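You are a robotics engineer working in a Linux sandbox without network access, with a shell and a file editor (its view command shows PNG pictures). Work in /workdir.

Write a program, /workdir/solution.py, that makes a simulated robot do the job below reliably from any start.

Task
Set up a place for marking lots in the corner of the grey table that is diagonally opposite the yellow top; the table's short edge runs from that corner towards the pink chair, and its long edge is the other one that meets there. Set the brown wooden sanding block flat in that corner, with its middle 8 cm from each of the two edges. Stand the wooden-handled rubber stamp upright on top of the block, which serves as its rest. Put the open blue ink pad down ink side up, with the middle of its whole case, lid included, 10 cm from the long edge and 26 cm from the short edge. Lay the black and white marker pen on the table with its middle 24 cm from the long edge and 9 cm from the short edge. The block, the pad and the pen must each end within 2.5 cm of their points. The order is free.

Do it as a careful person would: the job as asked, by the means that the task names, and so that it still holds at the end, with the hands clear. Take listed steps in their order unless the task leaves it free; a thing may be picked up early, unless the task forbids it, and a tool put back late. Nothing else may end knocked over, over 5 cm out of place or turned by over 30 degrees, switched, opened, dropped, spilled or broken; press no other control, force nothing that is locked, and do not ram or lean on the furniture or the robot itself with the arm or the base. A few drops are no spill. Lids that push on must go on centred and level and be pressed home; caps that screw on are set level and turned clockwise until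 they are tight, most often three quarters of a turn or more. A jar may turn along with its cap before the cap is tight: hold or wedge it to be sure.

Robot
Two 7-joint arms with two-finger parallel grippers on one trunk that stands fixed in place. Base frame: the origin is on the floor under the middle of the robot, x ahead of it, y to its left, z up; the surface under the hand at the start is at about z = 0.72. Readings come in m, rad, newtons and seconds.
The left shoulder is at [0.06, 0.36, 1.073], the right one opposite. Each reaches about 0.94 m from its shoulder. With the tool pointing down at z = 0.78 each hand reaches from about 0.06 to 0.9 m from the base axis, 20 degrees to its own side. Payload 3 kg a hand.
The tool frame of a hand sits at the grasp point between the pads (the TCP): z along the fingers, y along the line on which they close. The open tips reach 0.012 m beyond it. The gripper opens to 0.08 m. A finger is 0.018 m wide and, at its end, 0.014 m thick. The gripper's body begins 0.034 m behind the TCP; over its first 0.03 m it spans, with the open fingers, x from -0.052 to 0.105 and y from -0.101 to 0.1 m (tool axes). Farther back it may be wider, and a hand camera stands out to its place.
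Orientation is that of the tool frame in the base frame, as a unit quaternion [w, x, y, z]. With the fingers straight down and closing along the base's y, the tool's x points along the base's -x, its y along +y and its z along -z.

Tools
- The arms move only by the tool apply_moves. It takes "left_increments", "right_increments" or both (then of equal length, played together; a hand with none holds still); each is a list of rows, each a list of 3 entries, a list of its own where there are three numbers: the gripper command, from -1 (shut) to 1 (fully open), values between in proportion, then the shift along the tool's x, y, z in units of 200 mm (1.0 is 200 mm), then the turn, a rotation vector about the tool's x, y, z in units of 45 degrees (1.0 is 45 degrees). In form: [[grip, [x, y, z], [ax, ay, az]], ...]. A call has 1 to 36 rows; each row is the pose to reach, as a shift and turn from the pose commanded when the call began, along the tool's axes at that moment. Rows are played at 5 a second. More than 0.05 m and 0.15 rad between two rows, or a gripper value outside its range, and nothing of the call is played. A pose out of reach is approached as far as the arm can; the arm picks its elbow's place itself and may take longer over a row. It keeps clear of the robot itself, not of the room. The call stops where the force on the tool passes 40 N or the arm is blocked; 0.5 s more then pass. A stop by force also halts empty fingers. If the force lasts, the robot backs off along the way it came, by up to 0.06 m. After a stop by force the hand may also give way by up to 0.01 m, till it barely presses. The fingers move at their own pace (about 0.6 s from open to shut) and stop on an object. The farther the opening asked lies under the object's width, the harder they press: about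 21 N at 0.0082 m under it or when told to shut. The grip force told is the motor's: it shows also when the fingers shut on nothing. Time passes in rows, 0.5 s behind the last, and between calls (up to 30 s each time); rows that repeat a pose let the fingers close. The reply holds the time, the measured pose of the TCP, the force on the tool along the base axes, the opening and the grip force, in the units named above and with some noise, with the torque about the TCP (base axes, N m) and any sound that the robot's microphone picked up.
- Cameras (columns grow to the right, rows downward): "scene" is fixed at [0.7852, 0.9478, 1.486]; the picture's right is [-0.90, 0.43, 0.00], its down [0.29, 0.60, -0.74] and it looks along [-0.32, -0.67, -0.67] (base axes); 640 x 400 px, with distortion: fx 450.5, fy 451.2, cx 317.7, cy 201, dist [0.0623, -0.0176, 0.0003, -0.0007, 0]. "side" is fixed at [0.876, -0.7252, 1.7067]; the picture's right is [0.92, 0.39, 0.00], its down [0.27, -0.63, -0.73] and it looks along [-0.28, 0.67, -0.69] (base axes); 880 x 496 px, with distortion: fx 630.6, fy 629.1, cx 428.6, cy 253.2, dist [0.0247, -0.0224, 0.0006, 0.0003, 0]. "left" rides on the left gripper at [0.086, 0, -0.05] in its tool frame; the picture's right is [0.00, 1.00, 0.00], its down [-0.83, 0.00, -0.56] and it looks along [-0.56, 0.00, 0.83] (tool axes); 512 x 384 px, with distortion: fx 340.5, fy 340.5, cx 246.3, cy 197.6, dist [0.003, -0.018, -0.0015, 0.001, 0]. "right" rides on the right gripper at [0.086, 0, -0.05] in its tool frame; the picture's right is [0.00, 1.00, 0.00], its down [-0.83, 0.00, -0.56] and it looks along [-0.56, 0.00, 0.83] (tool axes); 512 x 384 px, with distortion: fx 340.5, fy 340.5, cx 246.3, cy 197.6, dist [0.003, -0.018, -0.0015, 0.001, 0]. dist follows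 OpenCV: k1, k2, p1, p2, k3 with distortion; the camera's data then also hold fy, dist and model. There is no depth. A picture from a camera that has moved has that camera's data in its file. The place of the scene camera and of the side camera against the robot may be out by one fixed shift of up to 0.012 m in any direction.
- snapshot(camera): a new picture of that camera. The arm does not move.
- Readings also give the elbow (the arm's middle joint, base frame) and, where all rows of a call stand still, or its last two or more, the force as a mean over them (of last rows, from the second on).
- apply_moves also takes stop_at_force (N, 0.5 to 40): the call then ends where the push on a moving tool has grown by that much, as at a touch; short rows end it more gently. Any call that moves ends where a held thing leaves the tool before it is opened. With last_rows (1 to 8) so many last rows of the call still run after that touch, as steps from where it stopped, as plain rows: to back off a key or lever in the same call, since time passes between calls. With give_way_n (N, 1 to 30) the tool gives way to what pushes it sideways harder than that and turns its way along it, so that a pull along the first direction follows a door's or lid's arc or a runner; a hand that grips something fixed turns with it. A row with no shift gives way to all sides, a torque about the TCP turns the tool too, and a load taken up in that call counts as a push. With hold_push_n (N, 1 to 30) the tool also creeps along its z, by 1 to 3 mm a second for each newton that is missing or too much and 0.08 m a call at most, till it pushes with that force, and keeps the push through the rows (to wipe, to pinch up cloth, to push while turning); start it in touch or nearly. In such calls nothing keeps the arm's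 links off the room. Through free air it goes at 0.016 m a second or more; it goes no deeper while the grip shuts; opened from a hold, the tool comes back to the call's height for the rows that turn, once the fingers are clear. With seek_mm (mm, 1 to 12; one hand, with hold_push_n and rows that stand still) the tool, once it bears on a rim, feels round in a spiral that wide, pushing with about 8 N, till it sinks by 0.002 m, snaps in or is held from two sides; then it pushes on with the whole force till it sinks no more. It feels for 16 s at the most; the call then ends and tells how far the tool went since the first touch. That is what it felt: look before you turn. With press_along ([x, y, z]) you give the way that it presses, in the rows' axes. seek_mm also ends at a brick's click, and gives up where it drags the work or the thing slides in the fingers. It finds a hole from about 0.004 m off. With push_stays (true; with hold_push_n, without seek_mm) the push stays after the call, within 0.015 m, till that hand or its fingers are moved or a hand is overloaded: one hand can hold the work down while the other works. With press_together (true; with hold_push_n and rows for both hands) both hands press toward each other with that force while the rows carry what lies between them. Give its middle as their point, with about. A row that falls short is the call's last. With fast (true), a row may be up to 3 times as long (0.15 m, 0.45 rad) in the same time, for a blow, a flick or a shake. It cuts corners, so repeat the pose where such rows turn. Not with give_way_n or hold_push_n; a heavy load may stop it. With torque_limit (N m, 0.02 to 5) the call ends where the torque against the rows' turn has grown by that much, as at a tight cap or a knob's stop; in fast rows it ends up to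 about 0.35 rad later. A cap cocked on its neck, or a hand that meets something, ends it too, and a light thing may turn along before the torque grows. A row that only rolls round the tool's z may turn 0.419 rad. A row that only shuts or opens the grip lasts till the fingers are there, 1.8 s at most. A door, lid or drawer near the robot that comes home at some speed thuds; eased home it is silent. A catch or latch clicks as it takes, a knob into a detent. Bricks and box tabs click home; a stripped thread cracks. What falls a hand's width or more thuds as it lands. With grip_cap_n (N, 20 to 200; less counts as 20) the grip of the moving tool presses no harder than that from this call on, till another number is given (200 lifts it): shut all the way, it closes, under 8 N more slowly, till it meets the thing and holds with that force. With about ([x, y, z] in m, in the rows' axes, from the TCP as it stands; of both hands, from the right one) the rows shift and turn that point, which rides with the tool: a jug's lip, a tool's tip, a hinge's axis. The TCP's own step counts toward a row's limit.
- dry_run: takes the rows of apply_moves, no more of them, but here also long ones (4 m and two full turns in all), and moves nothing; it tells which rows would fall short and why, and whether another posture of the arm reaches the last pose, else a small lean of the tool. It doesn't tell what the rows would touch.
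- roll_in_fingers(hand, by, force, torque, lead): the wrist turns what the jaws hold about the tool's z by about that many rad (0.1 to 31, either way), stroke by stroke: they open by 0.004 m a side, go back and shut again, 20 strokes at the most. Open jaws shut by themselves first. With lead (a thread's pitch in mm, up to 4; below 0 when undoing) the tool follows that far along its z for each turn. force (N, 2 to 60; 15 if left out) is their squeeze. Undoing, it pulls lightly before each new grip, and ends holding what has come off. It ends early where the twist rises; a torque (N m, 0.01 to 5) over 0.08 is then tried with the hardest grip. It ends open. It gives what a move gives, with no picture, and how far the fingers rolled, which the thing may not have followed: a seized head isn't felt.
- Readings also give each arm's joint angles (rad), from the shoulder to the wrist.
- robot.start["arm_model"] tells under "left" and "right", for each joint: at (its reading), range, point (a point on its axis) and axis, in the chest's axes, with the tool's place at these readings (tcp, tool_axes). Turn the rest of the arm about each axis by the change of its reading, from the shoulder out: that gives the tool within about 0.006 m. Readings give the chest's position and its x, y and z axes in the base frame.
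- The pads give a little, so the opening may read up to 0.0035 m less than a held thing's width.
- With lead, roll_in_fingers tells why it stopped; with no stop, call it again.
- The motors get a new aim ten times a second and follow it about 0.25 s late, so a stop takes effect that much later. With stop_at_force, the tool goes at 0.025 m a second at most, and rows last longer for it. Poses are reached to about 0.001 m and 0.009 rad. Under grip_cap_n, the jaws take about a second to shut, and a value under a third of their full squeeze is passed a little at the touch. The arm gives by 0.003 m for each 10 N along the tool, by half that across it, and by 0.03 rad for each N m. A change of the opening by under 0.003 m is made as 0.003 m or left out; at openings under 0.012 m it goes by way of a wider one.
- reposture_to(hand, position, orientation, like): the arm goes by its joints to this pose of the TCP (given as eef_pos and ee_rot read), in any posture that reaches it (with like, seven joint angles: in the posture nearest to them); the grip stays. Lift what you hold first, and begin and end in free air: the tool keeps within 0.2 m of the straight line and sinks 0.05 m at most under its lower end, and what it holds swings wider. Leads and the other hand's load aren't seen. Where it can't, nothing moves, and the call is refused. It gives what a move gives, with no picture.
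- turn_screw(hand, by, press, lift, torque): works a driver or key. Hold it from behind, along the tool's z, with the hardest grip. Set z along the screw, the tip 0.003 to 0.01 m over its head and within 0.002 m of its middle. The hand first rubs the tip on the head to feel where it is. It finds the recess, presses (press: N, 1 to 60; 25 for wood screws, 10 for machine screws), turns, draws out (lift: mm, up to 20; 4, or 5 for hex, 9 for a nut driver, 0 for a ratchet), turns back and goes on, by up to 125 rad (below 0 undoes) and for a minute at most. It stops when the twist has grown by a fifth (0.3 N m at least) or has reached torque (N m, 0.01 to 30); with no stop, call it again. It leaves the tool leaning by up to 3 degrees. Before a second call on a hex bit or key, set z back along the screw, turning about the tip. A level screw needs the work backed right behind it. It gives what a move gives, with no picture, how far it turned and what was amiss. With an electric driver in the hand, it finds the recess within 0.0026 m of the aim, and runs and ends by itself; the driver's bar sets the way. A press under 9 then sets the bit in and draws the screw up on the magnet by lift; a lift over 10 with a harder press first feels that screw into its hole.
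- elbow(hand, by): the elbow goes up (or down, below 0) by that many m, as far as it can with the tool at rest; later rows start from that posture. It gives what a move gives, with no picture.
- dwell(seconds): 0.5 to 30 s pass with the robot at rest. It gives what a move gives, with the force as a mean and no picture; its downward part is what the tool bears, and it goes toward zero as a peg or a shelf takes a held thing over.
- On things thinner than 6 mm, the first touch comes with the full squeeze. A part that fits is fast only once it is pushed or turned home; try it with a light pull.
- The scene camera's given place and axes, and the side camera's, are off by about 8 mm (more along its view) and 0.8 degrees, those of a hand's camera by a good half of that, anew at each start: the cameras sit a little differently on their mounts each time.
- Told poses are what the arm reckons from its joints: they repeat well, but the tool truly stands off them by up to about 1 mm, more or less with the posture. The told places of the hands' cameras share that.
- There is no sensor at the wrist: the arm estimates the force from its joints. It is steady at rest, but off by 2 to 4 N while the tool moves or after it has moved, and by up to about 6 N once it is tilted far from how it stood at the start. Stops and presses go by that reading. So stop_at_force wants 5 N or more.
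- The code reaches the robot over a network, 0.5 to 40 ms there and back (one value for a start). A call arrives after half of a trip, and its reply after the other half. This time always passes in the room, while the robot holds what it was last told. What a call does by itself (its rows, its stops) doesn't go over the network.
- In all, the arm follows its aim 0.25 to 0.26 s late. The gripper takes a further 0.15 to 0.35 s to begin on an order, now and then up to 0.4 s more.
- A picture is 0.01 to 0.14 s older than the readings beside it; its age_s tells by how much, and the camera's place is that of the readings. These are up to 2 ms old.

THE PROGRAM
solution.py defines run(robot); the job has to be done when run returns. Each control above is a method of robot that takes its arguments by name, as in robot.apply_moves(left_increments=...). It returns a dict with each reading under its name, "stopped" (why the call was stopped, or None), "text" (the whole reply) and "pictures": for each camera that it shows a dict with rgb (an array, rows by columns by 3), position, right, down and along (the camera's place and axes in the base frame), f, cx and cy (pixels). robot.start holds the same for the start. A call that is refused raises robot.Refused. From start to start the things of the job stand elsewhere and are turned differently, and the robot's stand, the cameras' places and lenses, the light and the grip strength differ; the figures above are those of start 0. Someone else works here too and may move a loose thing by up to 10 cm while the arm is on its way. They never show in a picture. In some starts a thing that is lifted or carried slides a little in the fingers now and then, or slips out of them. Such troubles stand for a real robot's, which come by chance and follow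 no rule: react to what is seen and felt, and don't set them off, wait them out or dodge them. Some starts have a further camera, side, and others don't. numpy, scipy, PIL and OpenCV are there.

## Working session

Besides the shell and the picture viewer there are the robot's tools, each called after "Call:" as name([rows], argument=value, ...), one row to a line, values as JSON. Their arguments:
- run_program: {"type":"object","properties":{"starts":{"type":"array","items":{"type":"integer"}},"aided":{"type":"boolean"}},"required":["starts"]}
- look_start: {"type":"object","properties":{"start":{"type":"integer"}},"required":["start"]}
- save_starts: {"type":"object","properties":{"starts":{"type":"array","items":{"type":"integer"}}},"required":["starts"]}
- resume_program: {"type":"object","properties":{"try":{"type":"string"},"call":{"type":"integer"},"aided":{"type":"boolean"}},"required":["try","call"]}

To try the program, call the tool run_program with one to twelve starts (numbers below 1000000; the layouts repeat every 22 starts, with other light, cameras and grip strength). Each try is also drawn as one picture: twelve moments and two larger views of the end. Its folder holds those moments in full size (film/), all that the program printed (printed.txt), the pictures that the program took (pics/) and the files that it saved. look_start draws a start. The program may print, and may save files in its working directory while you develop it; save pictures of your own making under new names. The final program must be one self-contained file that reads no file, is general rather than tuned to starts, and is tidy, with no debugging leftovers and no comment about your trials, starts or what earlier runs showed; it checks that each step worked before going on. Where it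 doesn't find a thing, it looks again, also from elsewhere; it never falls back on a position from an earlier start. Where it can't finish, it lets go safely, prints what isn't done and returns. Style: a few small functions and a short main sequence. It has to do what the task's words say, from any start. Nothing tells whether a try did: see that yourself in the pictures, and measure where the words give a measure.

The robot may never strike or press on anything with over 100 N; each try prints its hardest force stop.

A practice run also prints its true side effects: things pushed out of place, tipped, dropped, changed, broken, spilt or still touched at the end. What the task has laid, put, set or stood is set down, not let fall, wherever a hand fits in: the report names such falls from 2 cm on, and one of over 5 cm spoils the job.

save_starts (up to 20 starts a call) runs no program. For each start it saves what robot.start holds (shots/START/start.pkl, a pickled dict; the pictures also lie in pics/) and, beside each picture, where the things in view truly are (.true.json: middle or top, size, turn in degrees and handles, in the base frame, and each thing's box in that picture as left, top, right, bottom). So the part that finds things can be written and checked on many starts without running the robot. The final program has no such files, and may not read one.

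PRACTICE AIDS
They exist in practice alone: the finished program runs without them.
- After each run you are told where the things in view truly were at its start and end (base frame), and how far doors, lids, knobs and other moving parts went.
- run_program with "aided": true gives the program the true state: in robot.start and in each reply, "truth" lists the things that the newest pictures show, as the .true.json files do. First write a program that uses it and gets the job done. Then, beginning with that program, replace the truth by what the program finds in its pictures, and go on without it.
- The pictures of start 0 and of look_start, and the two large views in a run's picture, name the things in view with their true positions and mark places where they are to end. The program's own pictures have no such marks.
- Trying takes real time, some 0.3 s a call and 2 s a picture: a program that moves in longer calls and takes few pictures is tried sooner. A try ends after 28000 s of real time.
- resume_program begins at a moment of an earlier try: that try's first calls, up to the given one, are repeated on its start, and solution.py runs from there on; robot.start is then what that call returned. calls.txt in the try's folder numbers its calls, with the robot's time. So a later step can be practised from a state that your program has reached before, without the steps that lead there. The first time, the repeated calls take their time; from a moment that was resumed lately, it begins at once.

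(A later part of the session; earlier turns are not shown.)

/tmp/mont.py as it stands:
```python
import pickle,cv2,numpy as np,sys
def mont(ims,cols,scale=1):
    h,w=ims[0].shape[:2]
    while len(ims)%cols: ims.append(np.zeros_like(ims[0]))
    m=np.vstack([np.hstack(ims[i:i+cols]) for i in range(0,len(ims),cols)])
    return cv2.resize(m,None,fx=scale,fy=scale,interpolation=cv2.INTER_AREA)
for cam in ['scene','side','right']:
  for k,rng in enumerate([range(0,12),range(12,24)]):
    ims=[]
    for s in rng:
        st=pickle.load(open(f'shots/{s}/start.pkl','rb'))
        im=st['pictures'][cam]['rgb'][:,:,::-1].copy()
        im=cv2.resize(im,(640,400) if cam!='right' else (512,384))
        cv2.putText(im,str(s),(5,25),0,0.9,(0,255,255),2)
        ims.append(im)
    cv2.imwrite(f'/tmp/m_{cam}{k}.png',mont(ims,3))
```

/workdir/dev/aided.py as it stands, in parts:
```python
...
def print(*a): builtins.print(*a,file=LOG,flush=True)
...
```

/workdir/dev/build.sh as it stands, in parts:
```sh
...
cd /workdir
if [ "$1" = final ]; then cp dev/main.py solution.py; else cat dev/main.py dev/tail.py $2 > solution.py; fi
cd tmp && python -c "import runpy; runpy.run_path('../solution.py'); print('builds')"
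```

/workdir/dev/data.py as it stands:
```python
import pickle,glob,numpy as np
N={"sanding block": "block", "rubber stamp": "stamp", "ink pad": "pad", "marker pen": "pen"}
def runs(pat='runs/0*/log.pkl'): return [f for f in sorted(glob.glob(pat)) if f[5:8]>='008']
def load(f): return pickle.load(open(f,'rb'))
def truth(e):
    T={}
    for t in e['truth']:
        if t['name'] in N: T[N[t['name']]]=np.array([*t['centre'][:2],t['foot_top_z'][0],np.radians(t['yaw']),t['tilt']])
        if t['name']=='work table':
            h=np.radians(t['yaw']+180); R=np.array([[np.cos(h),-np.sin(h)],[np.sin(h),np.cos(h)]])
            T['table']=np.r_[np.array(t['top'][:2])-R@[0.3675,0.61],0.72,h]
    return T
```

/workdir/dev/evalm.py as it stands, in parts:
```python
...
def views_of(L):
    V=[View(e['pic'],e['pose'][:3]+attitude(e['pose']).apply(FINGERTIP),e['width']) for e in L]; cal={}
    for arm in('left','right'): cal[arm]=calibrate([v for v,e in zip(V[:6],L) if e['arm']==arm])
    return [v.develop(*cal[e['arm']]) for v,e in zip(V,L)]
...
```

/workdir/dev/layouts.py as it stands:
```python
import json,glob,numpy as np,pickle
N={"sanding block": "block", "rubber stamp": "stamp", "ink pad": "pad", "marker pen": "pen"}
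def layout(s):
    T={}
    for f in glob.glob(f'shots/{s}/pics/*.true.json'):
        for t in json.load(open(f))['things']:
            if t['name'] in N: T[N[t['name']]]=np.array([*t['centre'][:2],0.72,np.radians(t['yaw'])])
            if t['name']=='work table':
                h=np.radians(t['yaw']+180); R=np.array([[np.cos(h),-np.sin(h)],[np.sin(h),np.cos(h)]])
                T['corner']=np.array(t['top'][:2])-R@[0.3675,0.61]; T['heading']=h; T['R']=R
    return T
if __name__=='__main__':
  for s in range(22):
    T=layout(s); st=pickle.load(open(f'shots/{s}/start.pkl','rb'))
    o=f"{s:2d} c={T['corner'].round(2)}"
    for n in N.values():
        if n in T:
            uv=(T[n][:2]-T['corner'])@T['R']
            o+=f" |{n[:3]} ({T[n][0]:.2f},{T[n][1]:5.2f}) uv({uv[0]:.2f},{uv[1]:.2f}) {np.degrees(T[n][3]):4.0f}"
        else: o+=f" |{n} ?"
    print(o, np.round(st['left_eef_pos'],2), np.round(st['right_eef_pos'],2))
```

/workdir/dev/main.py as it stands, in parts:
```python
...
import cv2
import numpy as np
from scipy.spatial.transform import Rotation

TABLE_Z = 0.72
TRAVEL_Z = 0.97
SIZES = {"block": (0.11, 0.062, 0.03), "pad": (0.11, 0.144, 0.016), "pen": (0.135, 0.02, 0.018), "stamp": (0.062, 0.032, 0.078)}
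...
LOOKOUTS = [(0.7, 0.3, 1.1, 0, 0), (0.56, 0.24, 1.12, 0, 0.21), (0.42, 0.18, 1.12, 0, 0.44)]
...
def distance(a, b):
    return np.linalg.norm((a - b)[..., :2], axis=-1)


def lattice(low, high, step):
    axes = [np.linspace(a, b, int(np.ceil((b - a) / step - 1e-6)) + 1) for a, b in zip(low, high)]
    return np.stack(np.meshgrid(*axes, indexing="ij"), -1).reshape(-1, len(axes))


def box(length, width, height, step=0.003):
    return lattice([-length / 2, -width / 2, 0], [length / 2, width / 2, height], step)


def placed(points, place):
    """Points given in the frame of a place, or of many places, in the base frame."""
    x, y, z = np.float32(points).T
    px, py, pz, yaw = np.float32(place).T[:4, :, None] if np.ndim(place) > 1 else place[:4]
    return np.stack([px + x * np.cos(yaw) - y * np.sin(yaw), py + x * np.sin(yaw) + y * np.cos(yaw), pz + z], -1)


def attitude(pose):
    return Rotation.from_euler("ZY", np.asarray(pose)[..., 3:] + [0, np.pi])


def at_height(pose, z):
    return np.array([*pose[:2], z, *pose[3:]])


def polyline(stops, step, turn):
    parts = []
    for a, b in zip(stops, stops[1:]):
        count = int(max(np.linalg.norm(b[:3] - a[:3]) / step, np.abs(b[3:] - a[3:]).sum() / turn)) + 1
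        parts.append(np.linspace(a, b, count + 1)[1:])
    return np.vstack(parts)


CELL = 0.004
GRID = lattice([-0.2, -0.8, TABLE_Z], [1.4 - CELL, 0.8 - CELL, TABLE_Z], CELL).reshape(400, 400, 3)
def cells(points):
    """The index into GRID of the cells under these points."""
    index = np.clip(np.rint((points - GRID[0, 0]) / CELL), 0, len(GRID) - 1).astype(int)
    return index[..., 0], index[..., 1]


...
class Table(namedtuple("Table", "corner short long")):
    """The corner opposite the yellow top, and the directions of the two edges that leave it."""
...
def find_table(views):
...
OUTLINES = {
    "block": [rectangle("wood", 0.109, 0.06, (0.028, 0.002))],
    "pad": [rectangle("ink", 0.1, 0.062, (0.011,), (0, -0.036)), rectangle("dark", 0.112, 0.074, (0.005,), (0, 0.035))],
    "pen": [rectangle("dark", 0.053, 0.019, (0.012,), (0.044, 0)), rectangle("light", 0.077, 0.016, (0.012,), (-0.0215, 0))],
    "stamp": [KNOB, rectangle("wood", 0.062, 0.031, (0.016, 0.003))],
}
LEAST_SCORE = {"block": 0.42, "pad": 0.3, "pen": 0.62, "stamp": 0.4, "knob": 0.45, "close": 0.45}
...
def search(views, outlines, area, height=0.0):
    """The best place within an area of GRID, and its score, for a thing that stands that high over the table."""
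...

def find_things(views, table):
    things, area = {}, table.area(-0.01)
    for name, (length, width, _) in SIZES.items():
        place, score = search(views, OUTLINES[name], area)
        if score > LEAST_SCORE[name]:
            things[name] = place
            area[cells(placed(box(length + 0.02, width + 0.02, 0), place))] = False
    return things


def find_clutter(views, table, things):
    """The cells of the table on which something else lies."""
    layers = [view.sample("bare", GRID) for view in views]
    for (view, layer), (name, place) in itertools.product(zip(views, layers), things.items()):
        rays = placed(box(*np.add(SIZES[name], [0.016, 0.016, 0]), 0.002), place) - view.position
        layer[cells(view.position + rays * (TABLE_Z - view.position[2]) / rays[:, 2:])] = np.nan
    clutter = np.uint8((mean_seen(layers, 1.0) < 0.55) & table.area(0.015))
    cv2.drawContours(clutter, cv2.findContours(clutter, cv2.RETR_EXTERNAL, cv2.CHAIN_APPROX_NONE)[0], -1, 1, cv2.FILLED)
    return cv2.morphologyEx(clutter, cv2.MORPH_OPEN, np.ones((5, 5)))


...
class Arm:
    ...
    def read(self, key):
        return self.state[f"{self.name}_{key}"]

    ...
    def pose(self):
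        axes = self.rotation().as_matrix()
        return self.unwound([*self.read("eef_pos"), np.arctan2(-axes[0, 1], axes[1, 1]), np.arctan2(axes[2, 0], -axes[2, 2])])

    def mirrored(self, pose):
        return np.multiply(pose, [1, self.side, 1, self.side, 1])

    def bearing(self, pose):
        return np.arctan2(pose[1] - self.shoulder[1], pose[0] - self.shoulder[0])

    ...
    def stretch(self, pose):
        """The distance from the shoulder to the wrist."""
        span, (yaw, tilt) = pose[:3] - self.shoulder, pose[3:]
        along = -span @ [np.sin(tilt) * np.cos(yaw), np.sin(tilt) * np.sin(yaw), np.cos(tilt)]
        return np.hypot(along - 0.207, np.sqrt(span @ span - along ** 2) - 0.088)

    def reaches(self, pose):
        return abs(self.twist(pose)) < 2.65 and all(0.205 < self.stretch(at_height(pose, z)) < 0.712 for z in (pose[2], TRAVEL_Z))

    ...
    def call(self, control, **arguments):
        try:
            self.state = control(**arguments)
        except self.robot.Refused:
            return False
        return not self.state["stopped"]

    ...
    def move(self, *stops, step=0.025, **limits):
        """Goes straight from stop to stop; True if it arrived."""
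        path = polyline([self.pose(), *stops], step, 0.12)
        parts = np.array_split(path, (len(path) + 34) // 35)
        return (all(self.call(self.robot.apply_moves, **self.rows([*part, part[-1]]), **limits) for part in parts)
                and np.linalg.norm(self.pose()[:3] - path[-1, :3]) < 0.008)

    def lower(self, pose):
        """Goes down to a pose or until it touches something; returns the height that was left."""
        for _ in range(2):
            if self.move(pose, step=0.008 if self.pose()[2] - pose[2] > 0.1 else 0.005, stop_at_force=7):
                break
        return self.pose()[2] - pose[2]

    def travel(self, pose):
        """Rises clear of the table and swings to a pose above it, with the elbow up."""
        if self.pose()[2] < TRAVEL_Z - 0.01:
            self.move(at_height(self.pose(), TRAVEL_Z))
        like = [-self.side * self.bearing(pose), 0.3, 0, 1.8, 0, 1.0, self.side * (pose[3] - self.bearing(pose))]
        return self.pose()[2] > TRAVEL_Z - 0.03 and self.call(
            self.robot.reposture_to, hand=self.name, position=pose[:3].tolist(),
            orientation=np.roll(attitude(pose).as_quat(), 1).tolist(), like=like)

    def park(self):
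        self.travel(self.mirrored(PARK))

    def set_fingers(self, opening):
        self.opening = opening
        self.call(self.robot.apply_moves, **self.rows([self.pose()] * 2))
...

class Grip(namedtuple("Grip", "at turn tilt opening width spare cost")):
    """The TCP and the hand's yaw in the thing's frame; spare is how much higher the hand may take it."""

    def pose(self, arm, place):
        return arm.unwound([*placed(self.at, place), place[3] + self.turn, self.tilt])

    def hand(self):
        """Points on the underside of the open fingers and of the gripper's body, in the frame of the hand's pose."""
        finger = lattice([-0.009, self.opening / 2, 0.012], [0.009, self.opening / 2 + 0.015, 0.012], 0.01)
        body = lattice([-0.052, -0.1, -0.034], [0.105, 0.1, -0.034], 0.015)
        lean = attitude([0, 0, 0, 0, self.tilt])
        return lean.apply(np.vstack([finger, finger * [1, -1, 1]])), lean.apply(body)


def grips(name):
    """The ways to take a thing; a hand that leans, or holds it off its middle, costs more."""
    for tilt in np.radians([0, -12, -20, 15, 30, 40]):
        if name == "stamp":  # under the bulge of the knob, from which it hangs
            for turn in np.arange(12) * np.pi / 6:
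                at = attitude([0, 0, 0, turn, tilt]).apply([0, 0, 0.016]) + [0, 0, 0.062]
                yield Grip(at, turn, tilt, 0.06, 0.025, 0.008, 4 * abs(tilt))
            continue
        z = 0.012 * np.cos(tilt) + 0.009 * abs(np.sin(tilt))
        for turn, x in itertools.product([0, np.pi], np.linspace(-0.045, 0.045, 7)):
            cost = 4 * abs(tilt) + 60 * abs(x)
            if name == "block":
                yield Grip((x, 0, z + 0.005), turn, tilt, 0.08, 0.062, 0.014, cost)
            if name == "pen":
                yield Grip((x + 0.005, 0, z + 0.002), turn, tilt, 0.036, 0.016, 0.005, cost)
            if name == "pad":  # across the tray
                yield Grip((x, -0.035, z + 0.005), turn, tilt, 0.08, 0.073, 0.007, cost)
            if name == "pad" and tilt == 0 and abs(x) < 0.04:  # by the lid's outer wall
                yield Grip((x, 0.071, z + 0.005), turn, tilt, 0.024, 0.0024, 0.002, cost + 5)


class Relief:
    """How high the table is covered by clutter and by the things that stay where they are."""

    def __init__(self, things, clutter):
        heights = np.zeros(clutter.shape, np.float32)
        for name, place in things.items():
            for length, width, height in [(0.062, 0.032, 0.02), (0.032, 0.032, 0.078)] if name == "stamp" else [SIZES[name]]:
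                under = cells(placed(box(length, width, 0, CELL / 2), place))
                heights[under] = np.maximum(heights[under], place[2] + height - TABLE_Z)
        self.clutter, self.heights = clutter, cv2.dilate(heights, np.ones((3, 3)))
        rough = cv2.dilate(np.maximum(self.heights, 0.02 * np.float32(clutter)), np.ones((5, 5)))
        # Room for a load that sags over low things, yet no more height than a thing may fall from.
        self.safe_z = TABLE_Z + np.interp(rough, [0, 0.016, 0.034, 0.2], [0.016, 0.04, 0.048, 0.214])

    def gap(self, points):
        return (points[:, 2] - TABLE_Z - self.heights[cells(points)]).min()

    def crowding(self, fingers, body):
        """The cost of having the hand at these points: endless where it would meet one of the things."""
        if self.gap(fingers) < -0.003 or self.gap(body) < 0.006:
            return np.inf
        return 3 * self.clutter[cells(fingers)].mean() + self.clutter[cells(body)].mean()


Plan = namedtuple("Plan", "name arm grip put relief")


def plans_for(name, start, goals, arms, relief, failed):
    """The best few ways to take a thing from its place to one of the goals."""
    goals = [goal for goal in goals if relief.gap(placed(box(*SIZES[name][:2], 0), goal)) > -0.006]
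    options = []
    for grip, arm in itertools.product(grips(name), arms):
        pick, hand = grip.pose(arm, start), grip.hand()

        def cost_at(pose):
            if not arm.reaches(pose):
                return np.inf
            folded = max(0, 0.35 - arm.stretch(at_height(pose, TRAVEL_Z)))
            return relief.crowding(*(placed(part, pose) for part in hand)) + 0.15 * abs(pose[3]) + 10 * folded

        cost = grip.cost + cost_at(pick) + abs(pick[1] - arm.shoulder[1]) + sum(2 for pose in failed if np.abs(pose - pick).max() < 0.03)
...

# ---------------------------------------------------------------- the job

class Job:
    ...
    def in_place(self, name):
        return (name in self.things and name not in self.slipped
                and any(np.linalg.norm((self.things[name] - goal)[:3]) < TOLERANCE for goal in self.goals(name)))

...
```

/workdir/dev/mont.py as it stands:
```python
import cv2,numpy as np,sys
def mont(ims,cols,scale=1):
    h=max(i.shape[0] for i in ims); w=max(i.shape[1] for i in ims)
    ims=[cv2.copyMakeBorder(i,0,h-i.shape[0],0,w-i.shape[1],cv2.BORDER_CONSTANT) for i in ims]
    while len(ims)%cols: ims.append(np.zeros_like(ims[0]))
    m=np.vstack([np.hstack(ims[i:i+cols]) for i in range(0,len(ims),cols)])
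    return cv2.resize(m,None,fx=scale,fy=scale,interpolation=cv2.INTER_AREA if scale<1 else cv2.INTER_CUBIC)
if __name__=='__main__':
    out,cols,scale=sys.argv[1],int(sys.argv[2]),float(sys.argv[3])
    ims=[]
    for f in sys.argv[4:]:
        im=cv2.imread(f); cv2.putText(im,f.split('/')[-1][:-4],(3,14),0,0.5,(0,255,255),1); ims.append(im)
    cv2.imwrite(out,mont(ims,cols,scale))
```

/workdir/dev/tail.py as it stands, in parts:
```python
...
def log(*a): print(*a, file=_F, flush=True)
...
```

View /workdir/tmp/a.png

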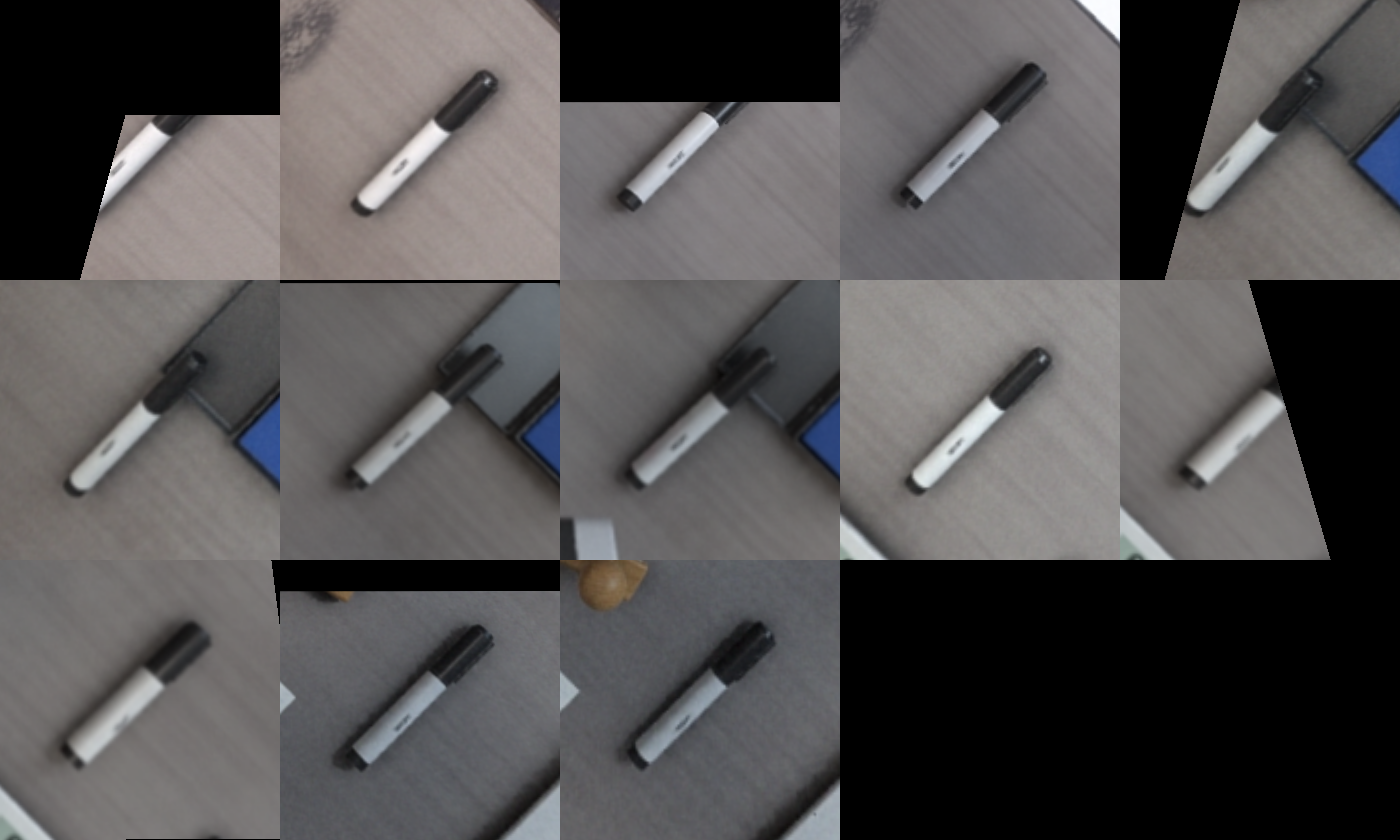

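```bash
cd /workdir; cp dev/main.py dev/main_v1.py; python - <<'E'
s=open('dev/main.py').read()
def cut(a,b,new):
    global s
    i=s.index(a); j=s.index(b,i); s=s[:i]+new+s[j:]
def rep(a,b):
    global s
    assert s.count(a)==1,(a,s.count(a)); s=s.replace(a,b)
rep("import numpy as np\n","import numpy as np\nfrom scipy.ndimage import minimum_filter\n")
cut('def find_things(','def find_clutter(','''def find_things(cameras, table):
    """The places of the things that stand on the table. Each camera's views are searched apart, as the two disagree a little."""
    things, area = {}, table.area(-0.01)
    for name in SIZES:
        if name == "stamp" and "block" in things:
            area[cells(placed(box(0.13, 0.08, 0), things["block"]))] = False
        found = sorted((search(views, OUTLINES[name], area) for views in cameras if views), key=lambda found: -found[1])
        places = [place for place, score in found if score > LEAST_SCORE[name] and distance(place, found[0][0]) < 0.015]
        if places:
            things[name] = np.r_[np.mean(places, 0)[:3], places[0][3]]
    return things


''')
cut('    def lower(self','    def park(self','''    def lower(self, pose):
        """Goes down to a pose, slowly at the end, or until it touches something; returns the height that was left."""
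        for _ in range(2):
            nearly = at_height(pose, min(pose[2] + 0.014, self.pose()[2]))
            self.move(*np.linspace(nearly, pose, 8), step=0.008, stop_at_force=7)
            if self.pose()[2] - pose[2] < 0.008:
                break
        return self.pose()[2] - pose[2]

    def swing(self, pose):
        elbow_up = [-self.side * self.bearing(pose), 0.3, 0, 1.8, 0, 1.0, self.side * (pose[3] - self.bearing(pose))]
        return self.call(self.robot.reposture_to, hand=self.name, position=pose[:3].tolist(),
                         orientation=np.roll(attitude(pose).as_quat(), 1).tolist(), like=elbow_up)

    def travel(self, pose):
        """Rises clear of the table and swings to a pose above it, if need be by way of the middle."""
        if self.pose()[2] < TRAVEL_Z - 0.01 and not self.move(at_height(self.pose(), TRAVEL_Z)):
            return False
        return self.swing(pose) or (self.swing(self.mirrored(LOOKOUTS[1])) and self.swing(pose))

''')
rep('''"at turn tilt opening width spare cost")):
    """The TCP and the hand's yaw in the thing's frame; spare is how much higher the hand may take it."""''','''"at turn tilt opening width cost")):
    """The TCP and the hand's yaw in the thing's frame, the hand's tilt, and the fingers' gap before and after shutting."""''')
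rep("0.06, 0.025, 0.008, 4 * abs(tilt))","0.06, 0.025, 4 * abs(tilt))")
rep("0.08, 0.062, 0.014, cost)","0.08, 0.062, cost)")
rep("""                yield Grip((x + 0.005, 0, z + 0.002), turn, tilt, 0.036, 0.016, 0.005, cost)
""","""                yield Grip((x + 0.005, 0, z + 0.002), turn, tilt, 0.036, 0.016, cost)
                yield Grip((x + 0.005, 0, z + 0.002), turn, tilt, 0.026, 0.016, cost + 0.5)
""")
rep("0.08, 0.073, 0.007, cost)","0.08, 0.073, cost)")
rep("0.024, 0.0024, 0.002, cost + 5)","0.024, 0.0024, cost + 5)")
cut('class Relief:','# ---------------------------------------------------------------- the job','''class Relief:
    """How high the table is covered by clutter and by the things that stay where they are."""

    def __init__(self, table, things, clutter):
        heights = np.zeros(clutter.shape, np.float32)
        for name, place in things.items():
            for length, width, height in [(0.062, 0.032, 0.02), (0.032, 0.032, 0.078)] if name == "stamp" else [SIZES[name]]:
                under = cells(placed(box(length, width, 0, CELL / 2), place))
                heights[under] = np.maximum(heights[under], place[2] + height - TABLE_Z)
        self.clutter, self.heights = clutter, cv2.dilate(heights, np.ones((3, 3)))
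        rough = cv2.dilate(np.maximum(self.heights, 0.02 * np.float32(clutter)), np.ones((5, 5)))
        self.hazard = rough / 0.02 + 3 * ~table.area(0)
        # Room for a load that sags over low things, yet no more height than a thing may fall from.
        self.safe_z = TABLE_Z + np.interp(rough, [0, 0.016, 0.034, 0.2], [0.016, 0.04, 0.048, 0.214])

    def gap(self, points):
        return (points[:, 2] - TABLE_Z - self.heights[cells(points)]).min()

    def crowding(self, fingers, body):
        """The cost of having the hand at these points; the fingers may, as a last resort, come down on something low."""
        if self.gap(fingers) < -0.015 or self.gap(body) < 0.006:
            return np.inf
        return 20 * (self.gap(fingers) < -0.003) + 3 * self.clutter[cells(fingers)].mean() + self.clutter[cells(body)].mean()


def cheapest_path(costs):
    """One cell of each layer of costs [layer, row, column], next to the one before, from the middle to the middle."""
    path, totals = [np.array(costs.shape[1:]) // 2], np.full(costs.shape, np.inf)
    totals[0][tuple(path[0])] = 0
    for layer in range(1, len(costs)):
        totals[layer] = costs[layer] + minimum_filter(totals[layer - 1], (5, 3))
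    for total in totals[-2::-1]:
        near = np.clip(path[-1] + lattice([-2, -1], [2, 1], 1).astype(int), 0, np.array(total.shape) - 1)
        path.append(near[total[tuple(near.T)].argmin()])
    return (np.arange(len(costs)), *np.transpose(path[::-1]))


def route(name, grip, pick, put, relief):
    """The hand's way with the thing, and its risk: low, and round whatever the thing must not fall on."""
    load = placed(box(*SIZES[name][:2], 0, 0.016) - grip.at, [0, 0, 0, -grip.turn])
    dx, dy = (put - pick)[:2] / (distance(put, pick) + 1e-9)
    detours = lattice([-18, -YAWS], [18, YAWS], 1).reshape(37, -1, 2)
    poses = np.vstack([pick, polyline([pick, put], 0.02, 0.08)])[:, None, None] + detours @ [[-0.012 * dy, 0.012 * dx, 0, 0, 0], [0, 0, 0, 0.15, 0]]
    swept = placed(np.vstack([load, grip.hand()[1]]), poses.reshape(-1, 5)).reshape(*poses.shape[:3], -1, 3)
    under = cells(swept)
    poses[..., 2] += (relief.safe_z[under] - swept[..., 2]).max(-1)
    lifts = poses[..., 2] - TABLE_Z - grip.at[2]
    risks = np.sqrt(relief.hazard[under][..., :len(load)].mean(-1)) + 100 * np.maximum(lifts - 0.049, 0)
    path = cheapest_path(risks + 5 * lifts + 0.002 * np.abs(detours).sum(-1))
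    way = poses[path]
    z = np.max([way[:, 2], np.r_[way[1:, 2], put[2] + 0.016], np.r_[pick[2] + 0.016, way[:-1, 2]]], axis=0)
    way[:, 2] = np.minimum(np.maximum.accumulate(z), np.maximum.accumulate(z[::-1])[::-1])
    return way, risks[path].sum()
YAWS = 5

Plan = namedtuple("Plan", "name arm grip pick put relief")


def plans_for(name, start, goals, arms, relief, failed):
    """The best few ways to take a thing from its place to one of the goals, each with its cost."""
    goals = [goal for goal in goals if relief.gap(placed(box(*SIZES[name][:2], 0), goal)) > -0.006]
    options = []
    for grip, arm in itertools.product(grips(name), arms):
        pick, hand = grip.pose(arm, start), grip.hand()

        def cost_at(pose):
            if not arm.reaches(pose):
                return np.inf
            folded = max(0, 0.35 - arm.stretch(at_height(pose, TRAVEL_Z)))
            return relief.crowding(*(placed(part, pose) for part in hand)) + 0.15 * abs(pose[3]) + 10 * folded

        cost = grip.cost + cost_at(pick) + abs(pick[1] - arm.shoulder[1]) + sum(2 for pose in failed if np.abs(pose - pick).max() < 0.03)
        for put in [grip.pose(arm, goal) for goal in goals if cost < np.inf]:
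            options.append((cost + cost_at(put) + 0.3 * abs(put[3] - pick[3]), Plan(name, arm, grip, pick, put, relief)))
    return [option for option in sorted(options, key=lambda option: option[0])[:6] if option[0] < np.inf]


''')
open('dev/main.py','w').write(s)
E
cat > dev/simplan.py <<'E'
from evalm import *
import layouts,shots,os,itertools,sys
# clutter in table coordinates from one clean survey
L=load('runs/010_start2/log.pkl')[:6]; V=views_of(L); tb0=find_table(V); th0=find_things([V[:3],V[3:]],tb0); cl0=find_clutter(V,tb0,th0)
class R: start=None
def job_for(s):
    T=layouts.layout(s); job=Job(R); job.table=Table(T['corner'],T['R'][:,0],T['R'][:,1])
    uv=(GRID[...,:2]-T['corner'])@T['R']; P=tb0.corner+uv[...,:1]*tb0.short+uv[...,1:]*tb0.long
    job.clutter=cl0[cells(np.dstack([P,P[...,:1]]))]; job.things={n:T[n] for n in SIZES if n in T}; return job
def exposure(p,way):
    load=placed(box(*SIZES[p.name][:2],0,0.01)-p.grip.at,[0,0,0,-p.grip.turn]); u=cells(placed(load,way))
    raw=(cv2.erode(p.relief.heights,np.ones((3,3)))>0)|(p.relief.clutter>0)
    return int((raw[u].mean(1)>0.02).sum())
def simulate(s,order,greedy):
    job=job_for(s); out=[]; tot=0; 
    if len(job.things)<4: return None
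    for _ in range(4):
        c=[]
        for k,name in enumerate(order):
            if job.in_place(name): continue
            relief=Relief(job.table,{o:p for o,p in job.things.items() if o!=name},job.clutter)
            o=plans_for(name,job.things[name],job.goals(name),job.arms,relief,[])[:1]
            for cost,p in o:
                way,risk=route(name,p.grip,p.pick,p.put,relief); c.append((greedy*(risk>1.5)*1000+k+100*(cost>15),cost,risk,p,way))
            if c and not greedy and c[-1][0]<50: break
        if not c: out.append('stuck'); break
        _,cost,risk,p,way=min(c,key=lambda x:x[0]); e=exposure(p,way)*(p.name!='stamp'); tot+=e
        yaw=p.put[3]-p.grip.turn; job.things[p.name]=np.r_[p.put[:3]-placed(p.grip.at,[0,0,0,yaw]),yaw]
        out.append('%s:%d'%(p.name,e))
    return tot,out
if __name__=='__main__':
    main.YAWS=int(sys.argv[1])
    for order,g in ((('block','pad','pen'),0),(('block','pen','pad'),0),(('pen','block','pad'),0),(('pen','pad','block'),0),(('block','pen','pad'),1),(('pen','block','pad'),1)):
        t0=time.time(); r=[simulate(s,order+('stamp',),g) for s in range(22)]
        print(main.YAWS,order,g,sum(x[0] for x in r if x),[x[0] if x else None for x in r],sum('stuck' in x[1] for x in r if x),'%.0fs'%(time.time()-t0),flush=True)
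E
(timeout 570 python dev/simplan.py 0 > tmp/s0.txt 2>&1 & timeout 570 python dev/simplan.py 5 > tmp/s5.txt 2>&1; wait); cat tmp/s0.txt tmp/s5.txt
```

```text
0 ('block', 'pad', 'pen') 0 117 [0, 10, 8, 4, 4, 0, 0, 1, 0, 11, 1, 12, 0, 10, 11, 9, 5, 9, 0, 0, 12, 10] 0 9s
0 ('block', 'pen', 'pad') 0 113 [0, 10, 8, 9, 4, 0, 0, 1, 0, 11, 1, 12, 0, 10, 11, 9, 5, 9, 0, 0, 3, 10] 0 9s
0 ('pen', 'block', 'pad') 0 104 [0, 10, 8, 9, 4, 0, 0, 1, 0, 11, 0, 12, 0, 10, 11, 9, 0, 9, 0, 0, 0, 10] 0 9s
0 ('pen', 'pad', 'block') 0 137 [5, 4, 10, 10, 4, 2, 5, 7, 10, 5, 2, 8, 6, 3, 11, 11, 2, 6, 10, 4, 2, 10] 0 10s
0 ('block', 'pen', 'pad') 1 83 [0, 4, 10, 5, 4, 0, 5, 1, 0, 5, 0, 8, 0, 3, 11, 11, 0, 6, 0, 0, 0, 10] 0 17s
0 ('pen', 'block', 'pad') 1 83 [0, 4, 10, 5, 4, 0, 5, 1, 0, 5, 0, 8, 0, 3, 11, 11, 0, 6, 0, 0, 0, 10] 0 16s
5 ('block', 'pad', 'pen') 0 70 [0, 8, 7, 0, 0, 0, 0, 1, 0, 8, 0, 6, 0, 9, 10, 0, 5, 2, 0, 0, 6, 8] 0 15s
5 ('block', 'pen', 'pad') 0 64 [0, 8, 7, 0, 0, 0, 0, 1, 0, 8, 0, 6, 0, 9, 10, 0, 5, 2, 0, 0, 0, 8] 0 17s
5 ('pen', 'block', 'pad') 0 59 [0, 8, 7, 0, 0, 0, 0, 1, 0, 8, 0, 6, 0, 9, 10, 0, 0, 2, 0, 0, 0, 8] 0 17s
5 ('pen', 'pad', 'block') 0 88 [2, 2, 10, 2, 1, 1, 0, 1, 10, 0, 1, 8, 2, 1, 11, 11, 1, 2, 8, 2, 3, 9] 0 16s
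5 ('block', 'pen', 'pad') 1 57 [0, 2, 10, 2, 0, 0, 0, 1, 0, 0, 0, 8, 0, 1, 11, 11, 0, 2, 0, 0, 0, 9] 0 31s
5 ('pen', 'block', 'pad') 1 57 [0, 2, 10, 2, 0, 0, 0, 1, 0, 0, 0, 8, 0, 1, 11, 11, 0, 2, 0, 0, 0, 9] 0 29s
```

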